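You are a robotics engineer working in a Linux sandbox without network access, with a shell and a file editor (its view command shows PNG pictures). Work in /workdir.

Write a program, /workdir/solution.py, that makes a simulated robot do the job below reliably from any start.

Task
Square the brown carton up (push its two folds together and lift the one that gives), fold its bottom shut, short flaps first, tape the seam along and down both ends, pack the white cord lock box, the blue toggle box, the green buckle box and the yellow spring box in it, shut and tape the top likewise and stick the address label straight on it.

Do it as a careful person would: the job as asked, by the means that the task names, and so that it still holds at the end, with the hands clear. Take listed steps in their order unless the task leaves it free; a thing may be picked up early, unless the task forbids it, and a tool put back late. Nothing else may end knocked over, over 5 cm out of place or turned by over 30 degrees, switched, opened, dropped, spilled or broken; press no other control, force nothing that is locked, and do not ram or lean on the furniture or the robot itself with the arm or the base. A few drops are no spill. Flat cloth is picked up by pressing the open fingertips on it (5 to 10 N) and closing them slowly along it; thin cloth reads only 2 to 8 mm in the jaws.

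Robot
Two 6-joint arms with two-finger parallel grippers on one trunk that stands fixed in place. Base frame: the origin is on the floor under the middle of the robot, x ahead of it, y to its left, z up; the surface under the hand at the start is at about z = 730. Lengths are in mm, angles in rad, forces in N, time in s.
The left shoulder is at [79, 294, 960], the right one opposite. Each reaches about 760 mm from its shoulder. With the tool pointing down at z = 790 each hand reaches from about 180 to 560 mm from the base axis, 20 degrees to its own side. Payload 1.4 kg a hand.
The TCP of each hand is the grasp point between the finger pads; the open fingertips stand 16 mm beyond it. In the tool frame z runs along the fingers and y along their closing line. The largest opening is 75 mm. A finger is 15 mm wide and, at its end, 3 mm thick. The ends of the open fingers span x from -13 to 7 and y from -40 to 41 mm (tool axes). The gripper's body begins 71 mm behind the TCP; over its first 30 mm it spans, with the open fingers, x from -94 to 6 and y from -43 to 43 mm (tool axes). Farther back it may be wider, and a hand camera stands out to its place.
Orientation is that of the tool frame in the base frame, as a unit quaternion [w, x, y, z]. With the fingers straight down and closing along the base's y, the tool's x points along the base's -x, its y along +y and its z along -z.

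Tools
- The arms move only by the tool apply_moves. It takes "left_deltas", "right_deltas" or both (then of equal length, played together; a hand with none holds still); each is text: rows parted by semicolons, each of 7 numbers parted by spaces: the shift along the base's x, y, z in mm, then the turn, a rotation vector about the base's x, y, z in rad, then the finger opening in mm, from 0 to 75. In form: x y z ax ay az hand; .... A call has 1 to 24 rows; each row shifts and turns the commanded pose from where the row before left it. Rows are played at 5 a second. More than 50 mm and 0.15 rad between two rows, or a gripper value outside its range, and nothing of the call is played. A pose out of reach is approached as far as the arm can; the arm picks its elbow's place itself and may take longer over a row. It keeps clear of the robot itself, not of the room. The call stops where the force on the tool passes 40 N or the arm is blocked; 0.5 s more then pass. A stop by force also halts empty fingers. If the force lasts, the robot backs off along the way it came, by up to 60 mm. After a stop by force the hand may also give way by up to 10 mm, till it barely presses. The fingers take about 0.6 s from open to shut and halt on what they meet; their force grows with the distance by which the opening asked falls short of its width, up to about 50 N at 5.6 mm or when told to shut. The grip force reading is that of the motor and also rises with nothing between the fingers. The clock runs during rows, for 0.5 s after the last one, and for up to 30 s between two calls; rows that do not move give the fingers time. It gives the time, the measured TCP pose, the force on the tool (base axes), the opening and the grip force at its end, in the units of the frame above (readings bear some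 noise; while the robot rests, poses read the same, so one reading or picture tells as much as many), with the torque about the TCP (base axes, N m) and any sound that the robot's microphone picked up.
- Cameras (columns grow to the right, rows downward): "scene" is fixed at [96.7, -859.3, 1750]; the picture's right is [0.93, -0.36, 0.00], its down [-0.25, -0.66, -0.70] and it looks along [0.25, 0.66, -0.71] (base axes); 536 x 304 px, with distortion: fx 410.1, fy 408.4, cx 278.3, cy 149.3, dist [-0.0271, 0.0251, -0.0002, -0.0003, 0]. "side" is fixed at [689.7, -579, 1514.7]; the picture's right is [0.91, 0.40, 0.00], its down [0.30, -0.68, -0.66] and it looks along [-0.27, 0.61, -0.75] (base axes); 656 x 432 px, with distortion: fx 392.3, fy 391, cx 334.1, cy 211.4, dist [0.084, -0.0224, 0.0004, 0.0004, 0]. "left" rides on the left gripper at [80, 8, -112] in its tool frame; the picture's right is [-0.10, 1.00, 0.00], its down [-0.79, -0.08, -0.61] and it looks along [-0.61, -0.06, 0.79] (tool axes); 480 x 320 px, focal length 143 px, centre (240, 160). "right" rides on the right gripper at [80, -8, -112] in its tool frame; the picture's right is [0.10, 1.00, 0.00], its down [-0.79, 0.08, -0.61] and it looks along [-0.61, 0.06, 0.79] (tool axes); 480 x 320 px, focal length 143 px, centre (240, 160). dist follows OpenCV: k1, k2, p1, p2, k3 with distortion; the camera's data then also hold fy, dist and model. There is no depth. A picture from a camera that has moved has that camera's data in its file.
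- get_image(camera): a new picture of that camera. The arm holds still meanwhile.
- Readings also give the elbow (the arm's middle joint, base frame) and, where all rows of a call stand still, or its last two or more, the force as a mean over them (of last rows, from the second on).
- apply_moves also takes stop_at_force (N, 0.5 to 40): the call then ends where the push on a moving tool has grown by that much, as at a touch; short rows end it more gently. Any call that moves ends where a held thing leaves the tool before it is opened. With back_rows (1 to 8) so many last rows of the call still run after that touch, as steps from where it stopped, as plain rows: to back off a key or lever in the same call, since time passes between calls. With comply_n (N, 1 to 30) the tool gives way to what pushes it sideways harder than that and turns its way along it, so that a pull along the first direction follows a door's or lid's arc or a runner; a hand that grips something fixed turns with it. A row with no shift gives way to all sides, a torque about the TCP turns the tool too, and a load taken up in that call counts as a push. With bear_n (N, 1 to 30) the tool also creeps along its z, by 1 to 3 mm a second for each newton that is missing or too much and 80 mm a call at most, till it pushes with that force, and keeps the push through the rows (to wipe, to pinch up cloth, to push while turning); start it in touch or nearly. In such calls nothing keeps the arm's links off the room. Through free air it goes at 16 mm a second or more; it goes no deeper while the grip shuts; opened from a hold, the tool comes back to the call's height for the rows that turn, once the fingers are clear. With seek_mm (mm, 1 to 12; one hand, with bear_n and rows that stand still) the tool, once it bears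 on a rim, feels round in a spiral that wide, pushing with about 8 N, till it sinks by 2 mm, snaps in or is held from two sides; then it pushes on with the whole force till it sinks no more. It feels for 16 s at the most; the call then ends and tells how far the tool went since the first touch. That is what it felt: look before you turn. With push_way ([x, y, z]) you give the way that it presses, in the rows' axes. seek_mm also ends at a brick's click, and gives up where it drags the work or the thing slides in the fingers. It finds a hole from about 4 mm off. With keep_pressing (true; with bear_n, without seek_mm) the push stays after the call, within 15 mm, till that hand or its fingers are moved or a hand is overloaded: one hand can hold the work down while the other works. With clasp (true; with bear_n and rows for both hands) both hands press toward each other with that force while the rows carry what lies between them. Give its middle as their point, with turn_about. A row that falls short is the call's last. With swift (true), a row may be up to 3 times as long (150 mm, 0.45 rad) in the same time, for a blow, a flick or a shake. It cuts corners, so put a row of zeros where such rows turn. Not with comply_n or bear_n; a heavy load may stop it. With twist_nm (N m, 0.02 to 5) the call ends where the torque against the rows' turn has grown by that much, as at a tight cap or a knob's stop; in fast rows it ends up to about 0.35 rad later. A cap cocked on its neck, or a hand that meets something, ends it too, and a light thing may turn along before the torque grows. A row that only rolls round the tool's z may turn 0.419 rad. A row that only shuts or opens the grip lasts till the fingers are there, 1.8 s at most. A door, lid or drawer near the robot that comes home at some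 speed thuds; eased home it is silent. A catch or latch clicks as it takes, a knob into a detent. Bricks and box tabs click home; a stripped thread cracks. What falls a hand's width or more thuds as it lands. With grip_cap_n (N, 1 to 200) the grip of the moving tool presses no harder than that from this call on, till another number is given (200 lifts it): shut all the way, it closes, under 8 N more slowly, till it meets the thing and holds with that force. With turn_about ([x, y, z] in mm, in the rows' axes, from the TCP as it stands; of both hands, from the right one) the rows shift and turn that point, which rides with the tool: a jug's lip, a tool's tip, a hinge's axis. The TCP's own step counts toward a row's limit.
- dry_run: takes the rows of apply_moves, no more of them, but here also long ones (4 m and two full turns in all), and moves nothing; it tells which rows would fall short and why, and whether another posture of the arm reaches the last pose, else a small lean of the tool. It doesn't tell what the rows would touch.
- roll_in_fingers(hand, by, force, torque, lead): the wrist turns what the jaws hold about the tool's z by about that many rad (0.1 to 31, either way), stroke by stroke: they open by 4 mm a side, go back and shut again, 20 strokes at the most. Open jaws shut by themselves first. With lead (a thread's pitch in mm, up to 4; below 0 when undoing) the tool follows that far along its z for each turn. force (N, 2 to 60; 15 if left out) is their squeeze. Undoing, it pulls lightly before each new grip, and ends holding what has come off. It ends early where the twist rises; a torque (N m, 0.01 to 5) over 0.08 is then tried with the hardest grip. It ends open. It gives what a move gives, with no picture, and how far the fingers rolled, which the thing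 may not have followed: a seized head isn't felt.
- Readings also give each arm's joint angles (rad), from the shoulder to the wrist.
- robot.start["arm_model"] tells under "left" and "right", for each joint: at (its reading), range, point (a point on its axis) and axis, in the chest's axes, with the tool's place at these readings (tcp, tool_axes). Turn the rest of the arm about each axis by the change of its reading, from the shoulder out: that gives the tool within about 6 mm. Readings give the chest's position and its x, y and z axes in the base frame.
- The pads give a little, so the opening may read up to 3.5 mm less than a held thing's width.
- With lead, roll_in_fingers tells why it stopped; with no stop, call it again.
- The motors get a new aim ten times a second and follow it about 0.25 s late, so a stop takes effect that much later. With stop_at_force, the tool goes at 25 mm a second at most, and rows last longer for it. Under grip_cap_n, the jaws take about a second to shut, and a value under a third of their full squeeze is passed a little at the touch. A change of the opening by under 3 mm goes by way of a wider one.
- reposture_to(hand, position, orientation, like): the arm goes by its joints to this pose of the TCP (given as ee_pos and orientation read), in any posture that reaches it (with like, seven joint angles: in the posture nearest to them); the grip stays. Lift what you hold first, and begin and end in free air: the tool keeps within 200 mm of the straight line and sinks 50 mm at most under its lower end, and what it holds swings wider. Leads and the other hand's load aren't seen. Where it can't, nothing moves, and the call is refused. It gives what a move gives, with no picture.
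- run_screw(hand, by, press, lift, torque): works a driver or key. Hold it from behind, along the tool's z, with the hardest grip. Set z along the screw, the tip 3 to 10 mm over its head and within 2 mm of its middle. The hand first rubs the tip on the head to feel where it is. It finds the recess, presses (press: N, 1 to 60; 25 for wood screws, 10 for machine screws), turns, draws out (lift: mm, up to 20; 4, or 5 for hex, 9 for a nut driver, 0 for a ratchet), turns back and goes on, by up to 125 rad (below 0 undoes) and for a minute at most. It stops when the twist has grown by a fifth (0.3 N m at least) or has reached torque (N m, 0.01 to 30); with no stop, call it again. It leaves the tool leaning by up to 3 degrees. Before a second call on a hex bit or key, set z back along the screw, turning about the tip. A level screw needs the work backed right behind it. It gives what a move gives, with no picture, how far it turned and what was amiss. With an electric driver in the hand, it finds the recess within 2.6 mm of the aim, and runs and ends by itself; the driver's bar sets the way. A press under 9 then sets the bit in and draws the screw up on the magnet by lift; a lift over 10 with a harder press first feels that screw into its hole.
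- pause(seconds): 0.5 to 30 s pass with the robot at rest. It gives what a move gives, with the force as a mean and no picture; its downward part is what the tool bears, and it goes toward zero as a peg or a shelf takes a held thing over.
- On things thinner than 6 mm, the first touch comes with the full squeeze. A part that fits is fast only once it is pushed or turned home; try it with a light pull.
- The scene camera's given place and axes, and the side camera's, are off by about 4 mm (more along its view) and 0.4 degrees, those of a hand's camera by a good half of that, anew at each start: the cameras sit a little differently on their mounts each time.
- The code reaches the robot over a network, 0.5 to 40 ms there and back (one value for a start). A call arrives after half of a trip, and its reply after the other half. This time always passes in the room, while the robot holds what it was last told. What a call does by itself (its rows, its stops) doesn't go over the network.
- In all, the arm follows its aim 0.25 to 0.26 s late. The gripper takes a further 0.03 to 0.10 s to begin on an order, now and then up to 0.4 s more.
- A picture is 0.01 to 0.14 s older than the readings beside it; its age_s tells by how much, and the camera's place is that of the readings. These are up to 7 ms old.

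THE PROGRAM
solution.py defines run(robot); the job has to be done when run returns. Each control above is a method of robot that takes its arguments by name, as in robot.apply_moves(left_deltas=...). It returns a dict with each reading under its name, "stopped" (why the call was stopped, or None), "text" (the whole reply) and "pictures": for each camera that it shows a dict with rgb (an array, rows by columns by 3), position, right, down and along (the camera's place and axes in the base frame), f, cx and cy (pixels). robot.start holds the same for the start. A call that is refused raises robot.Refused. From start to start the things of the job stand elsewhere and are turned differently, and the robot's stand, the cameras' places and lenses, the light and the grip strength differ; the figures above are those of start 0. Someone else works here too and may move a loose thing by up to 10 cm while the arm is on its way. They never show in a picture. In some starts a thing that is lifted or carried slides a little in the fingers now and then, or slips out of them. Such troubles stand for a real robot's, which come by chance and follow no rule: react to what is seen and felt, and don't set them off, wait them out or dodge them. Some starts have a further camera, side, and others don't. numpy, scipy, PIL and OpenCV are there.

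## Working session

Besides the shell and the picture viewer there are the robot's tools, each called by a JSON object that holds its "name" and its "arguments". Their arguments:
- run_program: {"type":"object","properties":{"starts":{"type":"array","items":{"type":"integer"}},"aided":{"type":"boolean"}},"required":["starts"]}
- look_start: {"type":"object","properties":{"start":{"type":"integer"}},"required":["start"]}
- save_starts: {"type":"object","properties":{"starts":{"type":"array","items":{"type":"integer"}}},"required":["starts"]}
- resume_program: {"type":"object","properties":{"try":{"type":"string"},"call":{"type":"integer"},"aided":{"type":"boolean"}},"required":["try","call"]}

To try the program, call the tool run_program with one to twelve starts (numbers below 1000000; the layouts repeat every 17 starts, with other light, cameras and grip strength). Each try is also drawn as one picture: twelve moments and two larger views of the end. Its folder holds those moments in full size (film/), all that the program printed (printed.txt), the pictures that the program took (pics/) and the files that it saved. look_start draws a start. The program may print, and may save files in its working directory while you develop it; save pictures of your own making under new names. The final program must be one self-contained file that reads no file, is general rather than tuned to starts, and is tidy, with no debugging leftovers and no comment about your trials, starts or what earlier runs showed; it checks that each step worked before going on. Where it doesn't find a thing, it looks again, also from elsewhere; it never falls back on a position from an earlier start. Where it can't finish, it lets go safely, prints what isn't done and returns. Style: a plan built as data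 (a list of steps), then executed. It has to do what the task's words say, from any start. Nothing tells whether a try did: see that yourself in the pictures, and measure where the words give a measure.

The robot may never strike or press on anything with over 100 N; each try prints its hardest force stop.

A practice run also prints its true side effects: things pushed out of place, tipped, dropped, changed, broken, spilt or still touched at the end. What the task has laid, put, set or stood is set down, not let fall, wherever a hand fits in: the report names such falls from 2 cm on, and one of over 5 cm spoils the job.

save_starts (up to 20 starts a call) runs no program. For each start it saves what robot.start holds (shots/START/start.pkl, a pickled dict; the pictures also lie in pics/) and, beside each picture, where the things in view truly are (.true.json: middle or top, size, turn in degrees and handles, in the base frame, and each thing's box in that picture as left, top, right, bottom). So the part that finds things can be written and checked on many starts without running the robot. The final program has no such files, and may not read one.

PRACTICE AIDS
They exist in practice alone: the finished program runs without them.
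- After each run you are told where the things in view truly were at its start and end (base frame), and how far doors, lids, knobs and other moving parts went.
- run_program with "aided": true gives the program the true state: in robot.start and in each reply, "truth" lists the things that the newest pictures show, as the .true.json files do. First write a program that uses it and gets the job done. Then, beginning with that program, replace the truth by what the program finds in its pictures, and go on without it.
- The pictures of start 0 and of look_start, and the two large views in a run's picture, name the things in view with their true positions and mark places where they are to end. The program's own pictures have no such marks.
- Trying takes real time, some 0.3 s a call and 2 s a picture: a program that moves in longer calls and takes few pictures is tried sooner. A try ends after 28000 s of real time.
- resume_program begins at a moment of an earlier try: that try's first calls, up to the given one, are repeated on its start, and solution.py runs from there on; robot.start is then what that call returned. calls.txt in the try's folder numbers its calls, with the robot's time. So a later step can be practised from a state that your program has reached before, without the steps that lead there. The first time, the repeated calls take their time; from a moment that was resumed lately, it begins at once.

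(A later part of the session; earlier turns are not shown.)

```bash
cd /workdir && cat src/g_sight.py
```

```text
# ---------------------------------------------------------------------------
# Looking
# ---------------------------------------------------------------------------

# How far an arm may differ from its model: its base, its joints' zeros and its camera's mount.
ARM_SPREAD = np.r_[12, 4, 4, 0.01, 0.02, 0.01, 0.006, 0.012, 0.012, 0.05, 0.05, 0.05, 2.3, 2.3, 2.3, [0.004] * 3]
SCENE_SPREAD = np.r_[5, 5, 9, [0.008] * 3]
SMALL_THINGS = {**{name: make_box(name.split()[0]) for name in BOXES}, "gun": make_gun(), "label": make_label()}
HELD_SPREAD = vec(9, 1.5, 9, 0.02, 0.15, 0.04)                  # of a thing between the fingers
TAPE_CONTRAST = 0.11                                            # log of red / blue, against the card
WIDE, CLOSE = (28, 20, 13, 8, 5, 3), (8, 5, 3, 3)               # pixels searched in the rounds of a fit


def camera_pose(picture):
    pose = shift(*picture["position"])
    pose[:3, :3] = Rotation.from_matrix(np.c_[picture["right"], picture["down"], picture["along"]]).as_matrix()
    return pose


def weight_of(sighting):
    return sighting.found - 1.5 * sighting.missed


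def better(sighting, others):
    """The best of some sightings, if it is plainly better than the one at hand."""
    return max([other for other in others if weight_of(other) > weight_of(sighting) + 18 and other.found > other.missed
                and other.missed * sighting.found <= 0.7 * sighting.missed * other.found] + [sighting], key=weight_of)


def clear(sighting, share=0.6):
    return sighting.found >= max(8, share * (sighting.found + sighting.missed)) and sighting.doubt < 5


class Watcher(Planner):
    def __init__(self, robot):
        super().__init__(robot)
        given = {name: camera_pose(picture) for name, picture in robot.start["pictures"].items()}
        self.cameras = {hand: Camera(inv(self.read_pose(hand)) @ given[hand], self.arms[hand]) for hand in HANDS}
        self.cameras["scene"] = Camera(given["scene"])
        self.views = {name: self.view_of(name, robot.start["pictures"][name]) for name in self.cameras}

    def note(self, reply):
        super().note(reply)
        self.views, self.seen = {}, set()   # the pictures taken and the things seen since the last move

    def view_of(self, name, picture):
        balls = [arm.balls(arm.angles(), self.opening(hand)) for hand, arm in self.arms.items()]
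        return View(picture, self.cameras[name], np.vstack(balls))

    def view(self, name):
        if not self.views:
            self.wait(0.5)
        if name not in self.views:
            self.views[name] = self.view_of(name, self.robot.get_image(camera=name)["pictures"][name])
        return self.views[name]

    def others(self, skip):
        """The things that may hide some named ones."""
        return ([thing for name, thing in self.things.items() if name not in (*skip, "table", "room")]
                + [arm.held.at(arm.pose() @ arm.held.pose) for hand, arm in self.arms.items()
                   if arm.held and hand not in skip])

    def screens(self, skip):
        return [b for thing in self.others(skip) for b in thing.blocks()]

    def views_of(self, thing):
        """Pictures from those cameras that point at a thing."""
        def points_at(camera):
            return not camera.arm or unit(origin(inv(camera.arm.pose() @ camera.mount) @ thing.pose))[2] > 0.4

        return [self.view(name) for name, camera in self.cameras.items() if points_at(camera)]

    def track(self, name, thing, views):
        """Fit a thing that is about where it is thought to be."""
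        others = self.others((name, "feeder") if name == "label" else (name,))
        return fit(views, lambda values: [thing.varied(values)], thing.spread(), others)[0]

    def search(self, name, thing, chart, allowed):
        """The best sighting of a thing in some cells of a chart."""
        turns = range(-180, 180, 10) if name in ("gun", "label") else range(-90, 90, 10)
        return max((self.track(name, place, chart.views) for place in chart.search(thing, turns, allowed)), key=weight_of)

    def record(self, name, thing):
        self.things[name] = thing.tidied()
        if name == "label":
            self.things["feeder"] = make_feeder(thing.pose)
        if name == "table":
            self.things["room"] = make_room(thing.pose)

    def on_table(self, chart, margin=0):
        """Which cells of a chart lie on the table."""
        if "table" not in self.things:
            return norm(chart.cells - (500, 0), axis=1) < 600
        local = carry(inv(self.things["table"].pose), np.pad(chart.cells, ((0, 0), (0, 1))))
        return (abs(local[:, :2]) < np.subtract(TABLE_HALF, margin)).all(1)

    # -- At the start --------------------------------------------------------

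    def calibrate(self, views, reaches):
        """Fit the arms' errors, the cameras' places and the known things to the pictures, all at once."""
        names = [name for name, thing in self.things.items() if thing.looks()]
        things = [self.things[name] for name in names]
        spreads = [ARM_SPREAD, ARM_SPREAD, SCENE_SPREAD] + [thing.spread() for thing in things]

        def build(values):
            parts = np.split(values, np.cumsum([len(spread) for spread in spreads])[:-1])
            self.errors = np.concatenate(parts[:3])
            for camera, errors in zip(self.cameras.values(), parts):
                camera.mount = camera.given @ twist(errors[-6:])
                if camera.arm:
                    camera.arm.base, camera.arm.offset = ARM_BASE[camera.arm.hand] @ twist(errors), errors[6:12]
            return [thing.varied(part) for thing, part in zip(things, parts[3:])]

        sightings = fit(views, build, np.concatenate(spreads), self.others(names), reaches, self.errors)
        for name, sighting in zip(names, sightings):
            self.record(name, sighting.thing)
        for arm in self.arms.values():
            arm.aim = arm.aim._replace(pose=arm.pose())
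        return sightings

    def first_look(self):
        """Find the large things from where the robot starts, so that the arms can move safely."""
        views, self.errors = [self.view(name) for name in self.cameras], []

        def trial(name, place, before):
            self.things, self.errors = {**before[0], name: place}, before[1]
            sightings = self.calibrate(views, WIDE if name == "carton" else WIDE[2:])
            return sum(map(weight_of, sightings)), self.things, self.errors

        self.things = {}
        for name, thing, turns, margin in (("carton", make_flat_carton(), range(0, 180, 6), 0),
                                           ("table", make_table(), range(-72, 73, 4), 0),
                                           ("stand", make_stand(), range(-90, 91, 6), 130)):
            places = [place for chart in (Chart(views[-1:]), Chart(views))
                      for place in chart.search(thing, turns, self.on_table(chart, margin), 2)]
            before = self.things, self.errors
            _, self.things, self.errors = max((trial(name, place, before) for place in places), key=lambda t: t[0])
            self.calibrate(views, CLOSE)
        return views

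    def look_round(self, views):
        """Two more views: of what has been seen least, from postures unlike the earlier ones."""
        margins = {"table": 100, "stand": vec(30, 100, 30), "room": 25}
        self.unknown = padded(ROBOT_BODY, 20) + [b for name, margin in margins.items()
                                                 for b in padded(self.things[name].blocks(), margin)]
        targets = carry(self.things["table"].pose, np.transpose(combinations((-220, -70), range(-390, 391, 130), (0,))))
        cover = sum(view.locate(targets)[1] / norm(targets - origin(view.pose), axis=1) ** 2 for view in views)
        for hand, arm in self.arms.items():
            options = (self.outlooks(hand, targets[k], (290, 370), tuple(self.things)) for k in np.argsort(cover))
            poses = np.concatenate([arm.aim.pose[None], *itertools.islice(filter(len, options), 4)])
            before = np.array([view.angles for view in views if view.camera.arm is arm])
            steps = norm((arm.solve(poses)[0][:, None] - before) * vec(1.5, 1.5, 1, 1, 1.2, 0.6), axis=-1)
            novelty = np.minimum(steps.min(1), 0.5 + 0.25 * len(before))
            self.visit(hand, poses, 0.2 * steps[:, -1] - novelty)
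        self.unknown = []
        return [self.view(hand) for hand in HANDS]

    def take_stock(self, views):
        """Improve the calibration, and search the table for the things that are not yet found."""
        self.calibrate(views, WIDE[1:])
        chart, stand = Chart(views), self.things["stand"]
        self.record("stand", max((self.track("stand", stand.at(stand.pose @ shift(y=y)), views)
                                  for y in range(-150, 151, 50)), key=weight_of).thing)
        for name, thing in SMALL_THINGS.items():
            if name not in self.things:
                sighting = self.search(name, thing, chart, self.on_table(chart))
                if clear(sighting) and sighting.found > 40:
                    self.record(name, sighting.thing)

    def survey(self):
        """Look round till all things are found and it is known how far the arms are off."""
        views = self.first_look()
        for rounds in (3, 4, 3, 3):
            for _ in range(rounds):
                views += self.look_round(views)
            views.append(self.view("scene"))
            self.take_stock(views)
            missing = [name for name in SMALL_THINGS if name not in self.things]
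            if len(views) > 15 and not missing:
                self.calibrate(views, CLOSE)
                return
        raise Trouble("not found: " + ", ".join(missing))

    # -- During the job ------------------------------------------------------

    def outlooks(self, hand, target, distances, skip):
        """Free tool poses from which a hand's camera has a point well in view."""
        direction, lean, roll, below, distance = combinations(range(-120, 121, 30), (12, 28, 44), range(0, 360, 30),
                                                              (12, 25, 38), distances)
        eyes = shift(*target) @ pointing(direction, lean, roll) @ shift(z=-distance)
        poses = eyes @ turn("y", below) @ shift(*-origin(self.cameras[hand].mount))
        poses = poses[free_length(target, -eyes[:, :3, 2], padded(ROBOT_BODY, 30) + self.screens(skip)) > distance]
        other = self.standing_balls(OTHER[hand]) + vec(0, 0, 0, 25)
        return poses[self.merit(hand, poses[:, None], OPEN, beside=other) > 20]

    def visit(self, hand, poses, cost):
        """Go to the cheapest of some poses to which there is a way."""
        for k in np.argsort(cost)[:9:3]:
            with contextlib.suppress(NoWay):
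                return self.travel(hand, poses[k], OPEN)

    def glances(self, name, face=Z, at=(0, 0, 0)):
        """Sets of views of a point of a thing: first from where the hands are, then from new places before a face."""
        views = self.views_of(self.things[name])
        yield views
        for hand in 2 * sorted(HANDS, key=lambda hand: apart(self.things[name].pose, ARM_BASE[hand])[0]):
            arm, target = self.arms[hand], point_of(self.things[name].pose, *at)
            if arm.held or arm.aim.force.any():
                continue
            poses = self.outlooks(hand, target, (270, 340, 430), (name, "feeder"))
            ways = unit(origin(poses @ self.cameras[hand].mount) - target)
            poses, ways = poses[ways @ face > 0.35], ways[ways @ face > 0.35]
            if len(poses):
                likeness = (ways @ np.transpose([unit(origin(view.pose) - target) for view in views])).max(1)
                self.visit(hand, poses, 900 * np.maximum(likeness, 0.85) + norm(origin(poses) - target, axis=1)
                           + norm((arm.solve(poses)[0] - arm.angles()) * LEVERS, axis=1) / 4)
                views = views[:-1] + [self.view(hand), self.view("scene")]
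                yield views[-5:]

    def sighting(self, name, thing, views, attitudes=(), radius=180):
        """The best fit for a thing: as it is thought to be, else in another state, else at another place."""
        best = self.track(name, thing, views)
        for _ in range(2):
            if best.missed > 10:
                best = better(best, [self.track(name, other, views) for other in best.thing.variants()])
        if best.missed > 0.3 * best.found or radius > 200 or thing.shaken and attitudes:
            chart = Chart(views, self.screens((name, "feeder")), origin(thing.pose)[:2], radius + 170)
            near = (chart.distances < radius) & self.on_table(chart)
            found = (self.search(name, guess, chart, near) for guess in (thing, *attitudes))
            if thing.shaken and attitudes:
                return max(best, *found, key=lambda other: other.found - 2 * other.missed + 6 * other.thing.pose[2, 2])
            for other in found:
                best = better(best, [other])
                if clear(best, 0.75):
                    break
        return best

    def see(self, name):
        """Where and how a thing is now. One that is shaken, or not found as it was, is looked at from several sides."""
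        thing, sure = self.things[name], 0
        if name in self.seen:
            return thing
        for count, views in enumerate(self.glances(name)):
            sighting = self.sighting(name, thing, views, thing.attitudes(), 180 + 300 * (count // 2) * (not sure))
            if thing.shaken:
                sighting = better(self.track(name, sighting.thing.settled(), views), [sighting])
            self.peek("see", name, sighting, views)
            if clear(sighting, 0.7 if count < 2 else 0.55):
                self.record(name, sighting.thing)
                thing, sure = self.things[name].at(self.things[name].pose, shaken=thing.shaken), sure + 1
                if sure > thing.shaken:
                    break
            elif count and sighting.missed > sighting.found:
                thing = thing.at(thing.pose, shaken=True)
        if not sure:
            raise Trouble(f"the {name} is not to be seen")
        self.seen.add(name)
        return self.things[name]

    def confirm(self, name, views=None):
        """Look at a thing from where the hands are: it may have been moved while they came."""
        thing = self.things[name]
        views = views or self.views_of(thing)
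        sighting = self.sighting(name, thing, views)
        self.peek("confirm", name, sighting, views)
        if sighting.missed > sighting.found + 5:
            raise Trouble(f"the {name} is no longer where it was")
        if clear(sighting):
            self.record(name, sighting.thing)
        return self.things[name]

    def see_held(self, hand):
        """Find how a thing sits between the fingers."""
        arm = self.arms[hand]
        tool, held = arm.pose(), arm.held
        views = self.views_of(held.at(tool))
        best = max((fit(views, lambda values: [held.at(tool @ twist(values) @ held.pose)], HELD_SPREAD,
                        self.others((hand,)), start=vec(0, 0, 0, 0, swivel), slack=0.3)[0]
                    for swivel in (0, -0.2, 0.2)), key=weight_of)
        self.peek("held", hand, best, views)
        if best.missed > best.found + 5:
            raise Trouble(f"the {held.name} has slid in the fingers")
        arm.held = held.at(inv(tool) @ best.thing.pose)

    def tape_shows(self):
        """Whether tape runs up the right end of the carton and on past the middle of the seam."""
        carton = self.see("carton")
        track = np.array([(-END, 0, TOP - depth) for depth in (28, 13)] + [(x, 0, TOP) for x in range(-101, 30, 18)])
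        normals = np.where(track[:, 2:] < TOP, -carton.pose[:3, 0], Z)
        points = carry(carton.pose, track + vec(-12, 12, -45, 45)[:, None, None] * Y)
        evidence = np.full(len(track), np.nan)
        for views in self.glances("carton", -carton.pose[:3, 0], (-END, 0, TOP)):
            for view in views:
                pixels, seen = view.locate(points.reshape(-1, 3), self.screens(("carton",)))
                seen = seen.reshape(4, -1).all(0) & ((unit(origin(view.pose) - points[0]) * normals).sum(1) > 0.25)
                rgb = np.log(sample(view.rgb, pixels.reshape(4, -1, 2), cv2.INTER_LINEAR) + 4.0)
                contrast = vec(0.5, 0.5, -0.5, -0.5) @ (rgb[..., 0] - rgb[..., 2])
                evidence[seen] = np.fmax(evidence, contrast)[seen]
            self.peek("tape", "carton", evidence, views)
            if (evidence > TAPE_CONTRAST).all():
                break
        return (evidence > TAPE_CONTRAST).mean() > 0.5 and not (evidence < TAPE_CONTRAST).any()
```

```bash
cd /workdir && cat src/e_vision.py; cat src/i_plan.py; sed -n 298,322p src/h_steps.py
```

```text
# ---------------------------------------------------------------------------
# Finding things in pictures
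# ---------------------------------------------------------------------------

CELL, MAP_CORNER, MAP_SIZE = 6, vec(-400, -1020), (310, 340)    # the map that is searched
COLOUR_WEIGHTS = vec(1, 1, 0.2)

# Edge points of a patch that were found in a picture: their numbers, the planes through the
# camera on which they must lie, the size of a pixel there, and all that should have shown.
Match = collections.namedtuple("Match", "index planes pixel expected")

# A fitted thing, its edge points that were found and missed, and the doubt (mm) on its place.
Sighting = collections.namedtuple("Sighting", "thing found missed doubt")


def sample(image, pixels, how=cv2.INTER_NEAREST):
    """Values of an image at an array (m, n, 2) of pixels."""
    return cv2.remap(image, pixels.astype(np.float32), None, how, borderMode=cv2.BORDER_REPLICATE)


class Camera:
    """A fixed camera, or one that rides on an arm."""

    def __init__(self, given, arm=None):
        self.given = self.mount = given     # its pose as the robot gives it and as it truly is
        self.arm = arm
        self.balance = vec(0, -0.03, 4.8)   # the colour cast and the table's brightness


class View:
    """A picture with its pixels sorted by colour, and the robot's bulk that hides things in it."""

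    def __init__(self, picture, camera, balls):
        self.lens, self.camera = picture, camera
        self.angles = camera.arm and camera.arm.angles() - camera.arm.offset
        self.rgb = cv2.GaussianBlur(np.ascontiguousarray(picture["rgb"], np.uint8), (0, 0), 0.7)
        self.size = vec(*self.rgb.shape[1::-1])
        self.focal, self.centre = vec(picture["f"], picture.get("fy", picture["f"])), vec(picture["cx"], picture["cy"])
        self.place()
        self.screen = self.robot_depth(balls)
        self.colours = self.sort_colours()

    def place(self):
        """Where the picture was taken from, by the present calibration."""
        arm = self.camera.arm
        self.pose = arm.tool(self.angles + arm.offset) @ self.camera.mount if arm else self.camera.mount
        return self.pose

    def robot_depth(self, balls):
        """How far one sees before the robot is in the way, for every fourth pixel."""
        row, column = np.mgrid[:self.size[1]:4, :self.size[0]:4]
        flat = (np.c_[column.ravel(), row.ravel()] - self.centre) / self.focal
        rays, eye = unit(np.c_[flat, np.ones(len(flat))]) @ self.pose[:3, :3].T, origin(self.pose)
        depth = free_length(eye, rays, ROBOT_BODY)
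        for centre, radius in zip(balls[:, :3] - eye, balls[:, 3]):
            along, radius = rays @ centre, radius + 1 + norm(centre) / 100
            if norm(centre) > 2 * radius:
                hit = along > np.sqrt(centre @ centre - radius ** 2)
                depth[hit] = np.minimum(depth[hit], along[hit] - radius)
        return cv2.erode(depth.reshape(row.shape).astype(np.float32), np.ones((3, 3)))

    def cast(self, tint):
        """The colour of the light all over the picture. The table serves as the grey card."""
        pixels, seen = self.locate(np.transpose(combinations(range(150, 850, 15), range(-600, 600, 15), (TABLE,))))
        if seen.sum() < 100:
            return self.camera.balance
        casts = sample(tint, pixels[None, seen])[0] - vec(*PALETTE["table"][:2], 0)
        blueness = (casts - self.camera.balance) @ vec(-1, 1, 0)
        table = blueness > np.clip(np.percentile(blueness, 90) - 0.17, -0.24, -0.08)
        if table.sum() < 100:
            return self.camera.balance
        self.camera.balance = usual = np.median(casts[table], 0)
        nodes = (np.transpose(combinations(range(8), range(12)))[:, ::-1] + 0.5) / (12, 8) * self.size
        weights = np.exp(-(norm(nodes[:, None] - pixels[seen][table], axis=-1) / 70) ** 2)
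        local = weights @ (casts[table] - usual) / (weights.sum(1, keepdims=True) + 3) * vec(1, 1, 0.5)
        return usual + cv2.resize(local.reshape(8, 12, 3), tint.shape[1::-1])

    def sort_colours(self):
        """The nearest colour of the palette for each pixel."""
        red, green, blue = np.moveaxis(np.log(self.rgb + np.float32(4)), -1, 0)
        tint = np.stack([red - green, blue - green, green], -1)
        known = np.array(list(PALETTE.values())) * COLOUR_WEIGHTS
        likeness = ((tint - self.cast(tint)) * COLOUR_WEIGHTS).reshape(-1, 3) @ known.T - (known ** 2).sum(1) / 2
        return likeness.argmax(1).astype(np.uint8).reshape(green.shape)

    def project(self, points):
        local = (points - origin(self.pose)) @ self.pose[:3, :3]
        flat = np.clip(local[..., :2] / np.maximum(local[..., 2:], 1e-3), -5, 5)
        if "dist" in self.lens:
            squared = np.minimum((flat ** 2).sum(-1, keepdims=True), 1.2)
            flat = flat * (1 + squared * (self.lens["dist"][0] + squared * self.lens["dist"][1]))
        return flat * self.focal + self.centre

    def locate(self, points, screens=()):
        """The pixels of some points, and which of them can be seen."""
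        pixels, eye = self.project(points), origin(self.pose)
        seen = ((pixels > 3) & (pixels < self.size - 4)).all(1)
        column, row = (pixels[seen].T / 4).round().astype(int)
        distance = norm(points[seen] - eye, axis=1)
        seen[seen] = (self.screen[row, column] > distance + 10) \
            & (free_length(eye, unit(points[seen] - eye), screens) > distance - 3)
        return pixels, seen

    def shows(self, colours, pixels):
        return np.isin(list(PALETTE), colours)[sample(self.colours, pixels)]

    def match(self, colours, blocks, screens, alike, reach):
        """Look across the outline of some cuboids for where their colours end.

        It cannot be seen behind the screens, nor against cuboids that are alike in colour.
        """
        pairs, eye = edge_points(blocks), origin(self.pose)
        index = np.flatnonzero(self.locate(pairs[:, 0], screens)[1])
        points, tangents = pairs[index, 0], pairs[index, 1] - pairs[index, 0]
        across = unit(np.cross(points - eye, tangents))

        def clear(offset, cuboids=blocks):
            return np.isinf(free_length(eye, unit(points + offset * across - eye), cuboids))

        across = across * np.where(clear(0.2) & clear(5), 1, -1)[:, None]
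        rim = clear(0.2) & clear(5, blocks + alike) & ~clear(-7)
        index, points, tangents, across = index[rim], points[rim], tangents[rim], across[rim]
        if not len(index):
            return Match(index, points, points[:, 0], index)
        here = self.project(points)
        along, out = unit(self.project(points + tangents) - here), self.project(points + across) - here
        pixel = 1 / np.maximum(abs(along[:, 0] * out[:, 1] - along[:, 1] * out[:, 0]), 0.02)
        steps = np.arange(-reach - 3, reach + 4)
        pixels = self.project(points[:, None] + (pixel[:, None] * steps)[..., None] * across[:, None])
        inside, rgb = self.shows(colours, pixels) * 1.0, sample(self.rgb, pixels, cv2.INTER_LINEAR) * 1.0
        rgb -= 0.7 * rgb.mean(-1, keepdims=True)
        change, overall = rgb[:, 2:] - rgb[:, :-2], unit(rgb[:, 6:] - rgb[:, :-6])
        slopes = [(change[:, k:k - 4] * overall).sum(-1) for k in (1, 2, 3)]
        ending = (inside[:, :-6] + inside[:, 1:-5]) * (2 - inside[:, 5:-1] - inside[:, 6:]) / 4
        score = ending * slopes[1] / (1 + (steps[3:-3] / reach) ** 2)
        rows, best = np.arange(len(index)), score.argmax(1)
        before, peak, after = (slope[rows, best] for slope in slopes)
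        offset = best - reach + np.clip((after - before) / np.maximum(4 * peak - 2 * before - 2 * after, 1), -1, 1)
        planes = unit(np.cross(points + (offset * pixel)[:, None] * across - eye, tangents))
        planes *= np.sign((planes * across).sum(1))[:, None]
        found = score[rows, best] > 2
        return Match(index[found], planes[found] @ self.pose[:3, :3], pixel[found], index)


def fit(views, build, spread, others=(), reaches=(12, 7, 4, 3), start=(), slack=1.2):
    """Adjust some values till the things built from them fit their outlines in the pictures.

    spread tells how far each value may be from 0; others, what else stands there; reaches, how many pixels
    are searched in each round; slack, how far (mm) an outline may be off for other reasons than the grain.
    """
    free = np.flatnonzero(spread)
    scale, values = np.diag(spread)[free], np.pad(start, (0, len(spread) - len(start)))[free] / spread[free]

    def outlines(values):
        things = build(values @ scale)
        return things, [(k, *patch) for k, thing in enumerate(things) for patch in thing.looks()]

    @functools.lru_cache(None)
    def alike(colours):
        return [b for other in others for own, blocks in other.looks() if set(own) & set(colours) for b in blocks]

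    def misses(values):
        edges = [edge_points(blocks)[:, 0] for _, _, blocks in outlines(values)[1]]
        gaps = []
        for view, row in zip(views, matches):
            points = carry(inv(view.place()), np.vstack([e[m.index] for e, m in zip(edges, row)]))
            gaps.append((points * np.vstack([m.planes for m in row])).sum(1))
        return np.concatenate(gaps) / noise

    for reach in reaches:
        things, patches = outlines(values)
        for view in views:
            view.place()
        screens = [[b for other in (*others, thing.solid()) for b in other.blocks()]
                   + [b for j, _, blocks in patches if j != k for b in blocks[::3]] for k, thing in enumerate(things)]
        matches = [[view.match(colours, blocks, screens[k], alike(colours), reach) for k, colours, blocks in patches]
                   for view in views]
        listed = [(patch[0], m) for row in matches for patch, m in zip(patches, row)]
        noise = np.hypot(np.concatenate([m.pixel for _, m in listed]) * max(reach / 4, 0.7), slack)
        worth = np.concatenate([np.full(len(m.index), 1 / (1 + len(m.index) / 30)) for _, m in listed])
        miss = misses(values)
        slopes = np.stack([(misses(values + step) - miss) / 0.01 for step in 0.01 * np.eye(len(free))], 1)
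        change = np.zeros(len(free))
        for _ in range(5):
            weighted = slopes.T * worth / (1 + (miss + slopes @ change) ** 2)
            knowledge = weighted @ slopes + np.eye(len(free))
            change = -np.linalg.solve(knowledge, weighted @ miss + values)
        values = values + change
    things, close = build(values @ scale), abs(misses(values)) < 2
    owner = np.concatenate([np.full(len(m.index), k) for k, m in listed])
    doubt = norm((np.sqrt(np.diag(inv(knowledge))) @ scale)[:6] * vec(1, 1, 1, 60, 60, 60))
    found = [int(close[owner == k].sum()) for k in range(len(things))]
    return [Sighting(thing, found[k], sum(len(m.expected) for j, m in listed if j == k) - found[k], doubt)
            for k, thing in enumerate(things)]


class Chart:
    """Maps of level planes, within a circle, that tell where the pictures agree on a colour."""

    def __init__(self, views, screens=(), middle=(0, 0), radius=np.inf):
        self.views, self.screens, self.planes = views, screens, {}
        self.cells = MAP_CORNER + CELL * np.transpose(combinations(*map(range, MAP_SIZE)))
        self.distances = norm(self.cells - middle, axis=1)
        self.mapped = np.flatnonzero(self.distances < radius)

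    def agreement(self, colours, z):
        if z not in self.planes:
            votes = np.zeros((len(PALETTE), len(self.cells)), np.int8)
            for view in self.views:
                pixels, seen = view.locate(np.insert(self.cells[self.mapped], 2, z, 1), self.screens)
                column, row = pixels[seen].T.round().astype(int)
                votes[view.colours[row, column], self.mapped[seen]] += 1
            self.planes[z] = votes
        votes = self.planes[z]
        total = votes.sum(0, np.float32)
        return (2 * votes[np.isin(list(PALETTE), colours)].sum(0, np.float32) - total) / (total + 0.5)

    def search(self, thing, turns, allowed, count=3):
        """The likeliest places of a thing, turned by one of some angles, in the allowed cells."""
        middle, agreement = origin(thing.pose) * vec(1, 1, 0), functools.lru_cache(None)(self.agreement)
        cells = np.transpose(np.unravel_index(np.flatnonzero(allowed), MAP_SIZE))
        scores = np.zeros((len(turns), len(cells)), np.float32)
        for colours, points in thing.marks():
            offsets = (carry(turn("z", np.array(turns)), points - middle)[..., :2] / CELL).round().astype(int)
            for k, height in enumerate(points[:, 2] - TABLE):
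                plane = agreement(colours, TABLE + round(height / 19) * 19)
                scores += plane.take(cells @ (MAP_SIZE[1], 1) + (offsets[:, k] @ (MAP_SIZE[1], 1))[:, None],
                                     mode="wrap") / len(points)
        places = MAP_CORNER + CELL * cells
        for _ in range(count):
            k, cell = np.unravel_index(scores.argmax(), scores.shape)
            yield thing.at(spot(*places[cell], 0, turns[k]) @ moved(thing.pose, -middle))
            scores[np.ix_(abs(wrap(np.subtract(turns, turns[k]))) < 25, norm(places - places[cell], axis=1) < 40)] = -9


# ---------------------------------------------------------------------------
# The plan
# ---------------------------------------------------------------------------

# A step brings the carton to its station, does its action and makes its check.
# If that goes wrong, it is tried again with other poses.
Step = collections.namedtuple("Step", "what station action check", defaults=(None,))
call = operator.methodcaller
TRIES = 6


def shutting(end, station, packed):
    """The steps that fold an end of the carton shut and tape it."""
    return [
        Step(f"fold the short {end} flaps", station, call("fold_short_flaps", packed), call("is_folded", *SHORT_SIDES)),
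        Step(f"fold the far {end} flap", station, call("fold_long_flap", FAR, packed), call("is_folded", FAR)),
        Step(f"fold the near {end} flap", station, call("fold_long_flap", NEAR, False), call("is_folded", NEAR)),
        Step("lay the tape gun ready", ASIDE, call("lay_gun_ready")),
        Step(f"tape the {end} from one end", TAPING, call("tape"), call("has_strips", 1)),
        Step("turn the carton round", HALF_TURNED, call("move_carton", TURNED), call("is_turned")),
        Step(f"tape the {end} from the other end", TAPING, call("tape"), call("has_strips", 2)),
    ]


PLAN = [
    Step("find the things", None, call("get_ready")),
    Step("open the flat carton", SQUARING, call("open_carton"), call("is_open", 12)),
    Step("square the carton up", None, call("overbend_carton"), call("is_open", 82)),
    Step("stand the carton bottom up", None, call("tumble", FOLDING, "bottom"), call("stands", "bottom")),
    *shutting("bottom", FOLDING, packed=False),
    Step("lay the carton on its side", TUMBLING, call("tumble", TUMBLING, "top"), call("stands", None, "top")),
    Step("stand the carton top up", None, call("tumble", FILLING, "top"), call("stands", "top")),
    *[Step(f"pack box {count} of 4", FILLING, call("pack"), call("is_packed", count)) for count in (1, 2, 3, 4)],
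    *shutting("top", CLOSING, packed=True),
    Step("stick the address label on", LABELLING, call("stick_label"), call("is_labelled")),
    Step("put the tape gun back", None, call("return_gun")),
    Step("take the hands away", None, call("stand_clear")),
]


def perform(job, step):
    """Do a step of the plan. Tells whether it worked."""
    job.begin_step()
    for tries in range(TRIES):
        try:
            job.set_down()
            if tries and step.check and step.check(job):
                return True
            if step.station and not any(arm.held for arm in job.arms.values()):
                job.place_carton(step.station)
            step.action(job)
            if not step.check or step.check(job):
                return True
            raise Trouble("not yet as it should be")
        except Exception as trouble:
            print(f"{step.what}: {trouble}")
            job.think_again(trouble)
                job.recover()
    return False


def run(robot):
    job = Job(robot)
    for number, step in enumerate(PLAN):
        if not perform(job, step):
            print("Not done:", "; ".join(later.what for later in PLAN[number:]))
            return
    print("The carton is packed, taped and labelled.")
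        self.things[name] = way[-1]
        self.move({hand: [Aim(pose, 0, push + SLIDING * unit(origin(pose - before)))
                          for before, pose in zip(poses[hand][1:], poses[hand][2:-1])] for hand in poses}, SLOW)
        self.move({hand: [Aim(self.arms[hand].pose()), Aim(self.arms[hand].pose(), gap)] for hand in poses}, SLOW, dwell=3)
        self.nudge(dict.fromkeys(poses, 45 * Z))

    def pull_nearer(self, name):
        """Slide a thing that cannot be lifted where it lies toward the middle of the arm's reach."""
        thing, (hand, gap, *_) = self.things[name], HANDLING[name]
        inward = (origin(ARM_BASE[hand]) - origin(thing.pose))[:2]
        home = azimuth(inward * (norm(inward) - 400))
        ways = [sliding_way(thing, thing.at(moved(thing.pose, length * heading(home + aside))))
                for length in (130, 90, 50) for aside in (0, 20, -20, 40, -40, 60, -60)]

        def hold(way):
            if name != "gun":
                return self.drag_poses(hand, name, way, BOX_HALF * thing.pose[2, :3])
            pinch = self.drag_poses(hand, name, way, HANDLE_END, [yaw_of(thing.pose)], [0], gap)
            if pinch.merit > 0 and not thing.askew():
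                return pinch
            return self.drag_poses(hand, name, way, ROLL + vec(ROLL_RADIUS, ROLL_RADIUS, 24) * thing.pose[2, :3])

        way = max(ways, key=lambda way: min(8, hold(way).merit, *(self.footing(moment, (name,)) for moment in way[1:])))
        self.drag(name, way, [hold(way)])
        self.see(name)
```

```bash
cd /workdir && cat src/c_things.py
```

```text
# ---------------------------------------------------------------------------
# The things of the job, as the program knows them
# ---------------------------------------------------------------------------

TABLE = 730
TABLE_HALF, TABLE_EDGE = (355, 528), 25
ROBOT_BODY = [block((-80, -425, 820), (182, 425, 893)), block((-68, -33, 893), (-2, 33, 1700)),
              block((-25, -75, 0), (125, 75, 820))]

CARD, CARTON_WEIGHT = 3.5, 1
HALF_LENGTH, HALF_WIDTH = 110, 75           # inside the carton
LONG_HINGE, SHORT_HINGE = 45.5, 42          # creases, from the carton's middle
FLAP = 76
END, TOP = HALF_LENGTH + CARD, LONG_HINGE + CARD / 2
SHORT_SIDES, LONG_SIDES = (0, 2), (1, 3)    # side k of the carton faces 90 k degrees
NEAR, FAR = LONG_SIDES
FOLDED = 35                                 # a flap that rests beyond this has been creased

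FACES = np.concatenate([turn("x", vec(0, 90, -90, 180)), turn("y", vec(90, -90))])    # turns that bring each up
BOX_HALF = vec(47.5, 25, 18)
BOXES = ("white cord lock box", "blue toggle box", "green buckle box", "yellow spring box")

ROLLER, ROLLER_RADIUS = vec(141, -51, 0), 12.5
ROLL, ROLL_RADIUS = vec(36, 8, 0), 54
HANDLE_END = vec(-128, -18, -9)
LABEL_HALF, FEEDER_HEIGHT = vec(57, 38, 0.3), 75

# Colours as logarithms of red / green, blue / green and of the brightness against the table's.
PALETTE = {"table": (-0.18, 0.14, -0.1), "card": (0.18, -0.3, -0.2), "tape": (0.34, -0.62, -0.15),
           "red": (0.85, -0.1, -0.7), "yellow": (0.08, -0.62, 0.2), "green": (-0.32, -0.24, 0),
           "blue": (-0.34, 0.27, 0), "white": (0, -0.02, 0.5), "grey": (0.01, -0.04, -0.1),
           "dark": (-0.04, 0.04, -0.65), "floor": (0.35, -0.04, -0.4)}
CARTON_COLOURS = ("card", "tape")
NOT_TABLE = tuple(colour for colour in PALETTE if colour not in ("table", "blue"))


class Thing:
    """A rigid thing, described in its own frame.

    shape: cuboids to keep clear of. core: cuboids that are surely solid. balls: its bulk when carried.
    patches: (colours, cuboids) whose outlines show in a picture. marks: (colours, points) by which it
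    is searched for. falls: the ways in which it may come to lie once it is shaken, as by a fall.
    """

    def __init__(self, pose, shape, balls=(), weight=0, middle=(0, 0, 0), patches=(), marks=(), core=(), falls=()):
        self.pose, self.shape, self.core, self.patches, self.own_marks = pose, shape, core, patches, marks
        self.balls, self.weight, self.middle = np.array(balls, float), weight, vec(*middle)
        self.falls, self.shaken = falls, False

    def looks(self):
        return [(colours, [(self.pose @ pose, half) for pose, half in blocks])
                for colours, blocks in self.patches]

    def marks(self):
        return [(colours, carry(self.pose, points)) for colours, points in self.own_marks]

    def solid(self):
        return Thing(self.pose, self.core)

    def spread(self):
        """How far each of the values of varied may go."""
        return vec(40, 40, 0, 0, 0, 0.3) + self.shaken * vec(0, 0, 6, 0.12, 0.12, 0)

    def varied(self, values):
        middle = origin(self.pose)
        return self.at(moved(twist(values) @ moved(self.pose, -middle), middle))

    def variants(self):
        """Other states in which the thing may be found."""
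        return []

    def attitudes(self):
        """Other ways in which the thing may be found lying."""
        return [self.at(spot(*origin(self.pose)[:2], TABLE, 0) @ fall) for fall in self.falls if self.shaken]

    def settled(self):
        """The thing as it would lie at rest on the table."""
        fall = max(self.falls or [moved(self.pose, -TABLE * Z)], key=lambda fall: fall[2, :3] @ self.pose[2, :3])
        pose = turn("z", yaw_of(self.pose @ inv(fall))) @ fall
        return self.at(moved(pose, np.r_[origin(self.pose - pose)[:2], TABLE]), shaken=False)

    def askew(self):
        return tilt_of(self.pose) > 4

    def tidied(self):
        """The same thing, described in the usual one of the ways that its symmetry allows."""
        return self

    def blocks(self):
        return [(self.pose @ pose, half) for pose, half in self.shape]

    def points(self, spacing=30):
        """Points spread through the thing."""
        grids = [combinations(*(np.linspace(-h, h, int(2 * h / spacing) + 2) for h in half))
                 for _, half in self.blocks()]
        return np.vstack([carry(pose, np.transpose(grid)) for (pose, _), grid in zip(self.blocks(), grids)])

    def feet(self):
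        """The points that have to be over the table."""
        points = self.points()
        return points[points[:, 2] < points[:, 2].min() + 15]

    def at(self, pose, **changes):
        """A copy that stands elsewhere."""
        twin = copy.copy(self)
        vars(twin).update(changes, pose=pose)
        return twin


class Carton(Thing):
    """x runs along the seam and z along the creases between the walls.

    skew is 0 when it is square and -90 when it lies flat. flaps[0] are the four
    flaps at the +z end and flaps[1] the others, each 0 when straight and 90 when shut.
    ends names these two ends, and taped tells down which walls their tape runs.
    middle is that of its contents.
    """

    def __init__(self, pose, skew):
        super().__init__(pose, [], weight=CARTON_WEIGHT)
        self.skew, self.flaps, self.ends = skew, np.zeros((2, 4)), ("top", "bottom")
        self.taped = np.zeros((2, 4), bool)

    def wall(self, side):
        """Frame in the middle of a wall, x pointing outward."""
        facing, lean = self.pose @ turn("z", 180 * (side // 2)), turn("z", -self.skew)
        if side in SHORT_SIDES:
            return facing @ shift(HALF_LENGTH) @ lean @ shift(CARD / 2)
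        return facing @ shift(*point_of(lean, y=HALF_WIDTH)) @ turn("z", 90) @ shift(CARD / 2)

    def flap(self, side, angle, end=0):
        """Frame in the middle of a flap's crease: z along the flap, x out of its outer face."""
        height = SHORT_HINGE if side in SHORT_SIDES else LONG_HINGE
        return self.wall(side) @ turn("x", 180 * end) @ shift(z=height) @ turn("y", -angle)

    def blocks(self):
        plates = []
        for side in range(4):
            short = side in SHORT_SIDES
            wide, high = (HALF_WIDTH, SHORT_HINGE) if short else (HALF_LENGTH, LONG_HINGE)
            plates.append((self.wall(side), vec(CARD / 2, wide, high)))
            for end in np.flatnonzero(~np.isnan(self.flaps[:, side])):
                plates.append((self.flap(side, self.flaps[end, side], end) @ shift(z=FLAP / 2),
                               vec(CARD / 2, wide - (3.5 if short else 2), FLAP / 2)))
        return plates

    def looks(self):
        return [(CARTON_COLOURS, self.blocks())]

    def marks(self):
        corners = np.transpose(combinations((0,), (-0.9, 0.9), (-0.8, 0.8)))
        return [(CARTON_COLOURS, np.vstack([carry(pose, corners * half) for pose, half in self.blocks()]))]

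    def lies(self):
        return abs(self.pose[2, 2]) < 0.5

    def balance_point(self):
        poses, halves = map(np.array, zip(*self.blocks()))
        own, contents = np.average(origin(poses), 0, halves.prod(1)), point_of(self.pose, *self.middle)
        return contents + (own - contents) * CARTON_WEIGHT / self.weight

    def feet(self):
        feet = super().feet()
        if self.lies():
            return np.vstack([(feet + feet.mean(0)) / 2, point_of(self.wall(3), y=HALF_LENGTH + 10)])
        return 0.8 * feet + 0.2 * feet.mean(0)

    def upper_end(self):
        return None if self.lies() else self.ends[0]

    def spread(self):
        skew, flap = (0, 0) if self.skew < -87 else (15, 3) if self.lies() else (3, 10)
        return np.r_[super().spread(), skew, flap * (self.flaps[0] < 85)]

    def varied(self, values):
        twin = super().varied(values).folded(dict(enumerate(self.flaps[0] + values[7:])))
        skew = self.skew + values[6]
        return twin.opened(skew + 90) if self.lies() else twin.at(twin.pose, skew=skew)

    def variants(self):
        if self.lies():
            return [self.opened(angle) for angle in (2, 22, 45, 70, 90, 110) if self.flaps.max() < FOLDED]
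        groups = [(NEAR,), (FAR,), LONG_SIDES] + [(side,) for side in SHORT_SIDES if self.flaps[0, FAR] < FOLDED]
        return [self.folded(dict.fromkeys(sides, angle)) for sides in groups for angle in (0, 26, 53, 90)
                if abs(angle - self.flaps[0, sides]).min() > 15 and not self.taped[0].any()]

    def attitudes(self):
        return [rested(self.at(self.pose @ turn("x", tumble))).tidied() for tumble in (-90, 90) if self.skew > -30]

    def settled(self):
        face = FACES[(FACES[:, 2, :3] @ self.pose[2, :3]).argmax()]
        return rested(self.at(spot(*origin(self.pose), yaw_of(self.pose @ inv(face))) @ face, shaken=False))

    def folded(self, changes):
        """A copy with some of the upper flaps at other angles, or left out (nan)."""
        flaps = self.flaps.copy()
        for side, angle in changes.items():
            flaps[0, side] = angle
        return self.at(self.pose, flaps=flaps)

    def folding(self, side):
        """The carton with all the space that a flap sweeps as it is shut, and a little more."""
        own = self.at(np.eye(4))
        swept = [block((-10, -HALF_LENGTH - 4, 0), (10, HALF_LENGTH + 4, FLAP + 6), own.flap(side, angle))
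                 for angle in (20, 40, 60, 80)]
        return Thing(self.pose, own.blocks() + swept)

    def shut(self):
        return self.folded(dict.fromkeys(range(4), 90))

    def opened(self, angle):
        """A copy, lying on wall 3 as this one does, with the short walls raised to an angle."""
        twin = self.at(self.pose, skew=angle - 90)
        return twin.at(self.wall(3) @ inv(twin.wall(3)) @ twin.pose)

    def tidied(self):
        """The same carton, described so that z does not point down nor x to the right."""
        if self.pose[2, 2] < -0.5:
            flipped = np.ix_((1, 0), (0, 3, 2, 1))
            return self.at(self.pose @ turn("x", 180), skew=-self.skew, ends=self.ends[::-1],
                           flaps=self.flaps[flipped], taped=self.taped[flipped]).tidied()
        if self.pose[2, 2] > 0.5 and self.pose[1, 0] < 0:
            return self.at(self.pose @ turn("z", 180), middle=self.middle * vec(-1, -1, 1),
                           flaps=np.roll(self.flaps, 2, 1), taped=np.roll(self.taped, 2, 1))
        return self


def rested(thing, above=0):
    """The thing lowered or raised till it stands on the table."""
    lowest = min(origin(pose)[2] - abs(pose[2, :3]) @ half for pose, half in thing.blocks())
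    return thing.at(moved(thing.pose, (TABLE + above - lowest) * Z))


def levelled(thing, **changes):
    """The thing as it would lie upright on the table, under where it is."""
    return rested(thing.at(spot(*origin(thing.pose), yaw_of(thing.pose)), **changes))


class Box(Thing):
    def attitudes(self):
        """After a fall it is known by its outline alone: either broad face may be up."""
        return [box.at(box.pose, patches=self.patches[:1]) for box in super().attitudes()]


def make_flat_carton():
    return rested(Carton(turn("x", 90), 0).opened(2))


def make_box(colour):
    shape, sticker = [block(-BOX_HALF, BOX_HALF)], [block((-39, -18, 17.5), (39, 18, 18))]
    patches = [((colour, "white", "grey"), shape)]
    marks = [((colour,), ring(43, 21, 18)), ((colour, "white"), ring(28, 10, 18))]
    if colour == "white":
        marks.append((("table",), ring(70, 48, 18)))
    else:
        patches.append((("white",), sticker))
        marks.append(((colour,), np.transpose(combinations((-47, 47), (-16, 0, 16), (0, 18)))))
    balls = [[x, y, 0, 19] for x in (-32, -11, 11, 32) for y in (-9, 9)]
    falls = [shift(z=abs(way[2, :3]) @ BOX_HALF) @ way for way in FACES[[0, 1, 4]]]
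    return rested(Box(np.eye(4), shape, balls, 1, (0, 0, 0), patches, marks, padded(shape, -2), falls))


def make_gun():
    """x runs from the handle to the head, z is up when it lies on the table."""
    handle = block((-154, -28, -15), (-26, -9, 15))
    shape = [block((-155, -29, -17), (-20, -5, 17)), block((-20, -48, -29), (92, 64, 29)),
             block((80, -65, -29), (155, -15, 29))]
    balls = ([[x, -17, 0, 19] for x in (-140, -115, -90, -65, -40)]
             + [[*(ROLL + 28 * heading(a)), 33] for a in range(0, 360, 60)]
             + [[x, y, z, 16] for x, y in ((100, -35), (122, -36), (140, -50)) for z in (-14, 14)])
    red = ("red", "floor")
    tape = (disc(ROLL, ROLL_RADIUS, -24, 24) + disc(ROLLER, ROLLER_RADIUS, -24, 24)[::2]
            + [block((0, -0.5, -24), (100, 0.5, 24), spot(84, 32.7, 0, -62.8))])
    patches = [(red, [handle]), (CARTON_COLOURS, tape)] + [(red, disc(ROLL, 38.2, z, z + 1)) for z in (23, -24)]
    core = disc(ROLL, ROLL_RADIUS - 3, -22, 22, 45) + [
        block((-40, -36, -30), (60, 24, -28)), block((0, -40, -30), (110, 0, -28), spot(58, 24, 0, -37))]
    falls = [shift(z=z) @ turn("y", pitch) @ turn("x", roll)
             for z, pitch, roll in ((29, 0, 0), (46, -7, 90), (49, -22, -90), (58, 0, -90), (27, -4, 180))]
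    circle = np.array([heading(a) for a in range(0, 360, 30)])
    marks = [(red, ring(50, 0, 18) + vec(-93, -18, 0)), (red, ROLL + 25 * circle + 18 * Z),
             (CARTON_COLOURS, ROLL + 46 * circle + 18 * Z)]
    return rested(Thing(np.eye(4), shape, balls, 4.5, (22, 0, 0), patches, marks, core, falls))


def make_label():
    """The label as it lies on the feeder, from which it sticks out toward -x."""
    shape = [block(-LABEL_HALF, LABEL_HALF)]
    balls = [[x, y, 0, 8] for x in (-50, -25, 0, 25, 50) for y in (-32, 0, 32)]
    rim = ring(72, 49, 0, 7)
    return Thing(shift(z=TABLE + FEEDER_HEIGHT), shape, balls, patches=[(("white",), shape)],
                 marks=[(("white",), ring(50, 31, 0)), (("dark",), rim[rim[:, 0] > -10])])


def make_feeder(label_pose):
    return Thing(label_pose, [block((-32, -58, -FEEDER_HEIGHT), (84, 58, -1))])


def make_stand():
    """The instruction card; the frame is on the table under the middle of its lower edge."""
    card = [block((0, -210, 0), (2, 210, 304), turn("y", 30))]
    face, around = carry(turn("y", 30), np.transpose(combinations((0,), range(-195, 196, 65), (20, 70, 150)))), \
        ring(30, 235, 0, 7)
    return Thing(shift(z=TABLE), [block((0, -212, 0), (195, 212, 6)), block((-4, -212, 0), (20, 212, 312), turn("y", 30))],
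                 patches=[(("white", "grey"), card)],
                 marks=[(("white", "grey", "card", "tape"), face), (("table",), around[around[:, 0] < 30])])


def make_table():
    """The frame is in the middle of the top, x pointing to its far edge."""
    x, y = TABLE_HALF
    return Thing(shift(z=TABLE), [block((-x, -y, -40), (x, y, 0))],
                 patches=[(("table", "blue"), [block((-x, -y, -TABLE_EDGE), (x, y, 0))])],
                 marks=[(("table",), ring(x - 35, y - 35, 0, 12)), (NOT_TABLE, ring(x + 35, y + 35, 0, 12))])


def make_room(table_pose):
    """The walls behind and left of the table, and the sideboard on its right."""
    x, y = TABLE_HALF
    return Thing(table_pose, [block((-1000, y + 20, -700), (x, y + 300, 900)),
                              block((x, -y, -700), (x + 300, y, 900)),
                              block((200 - x, -y - 400, -700), (x, -y - 30, 320))])
```

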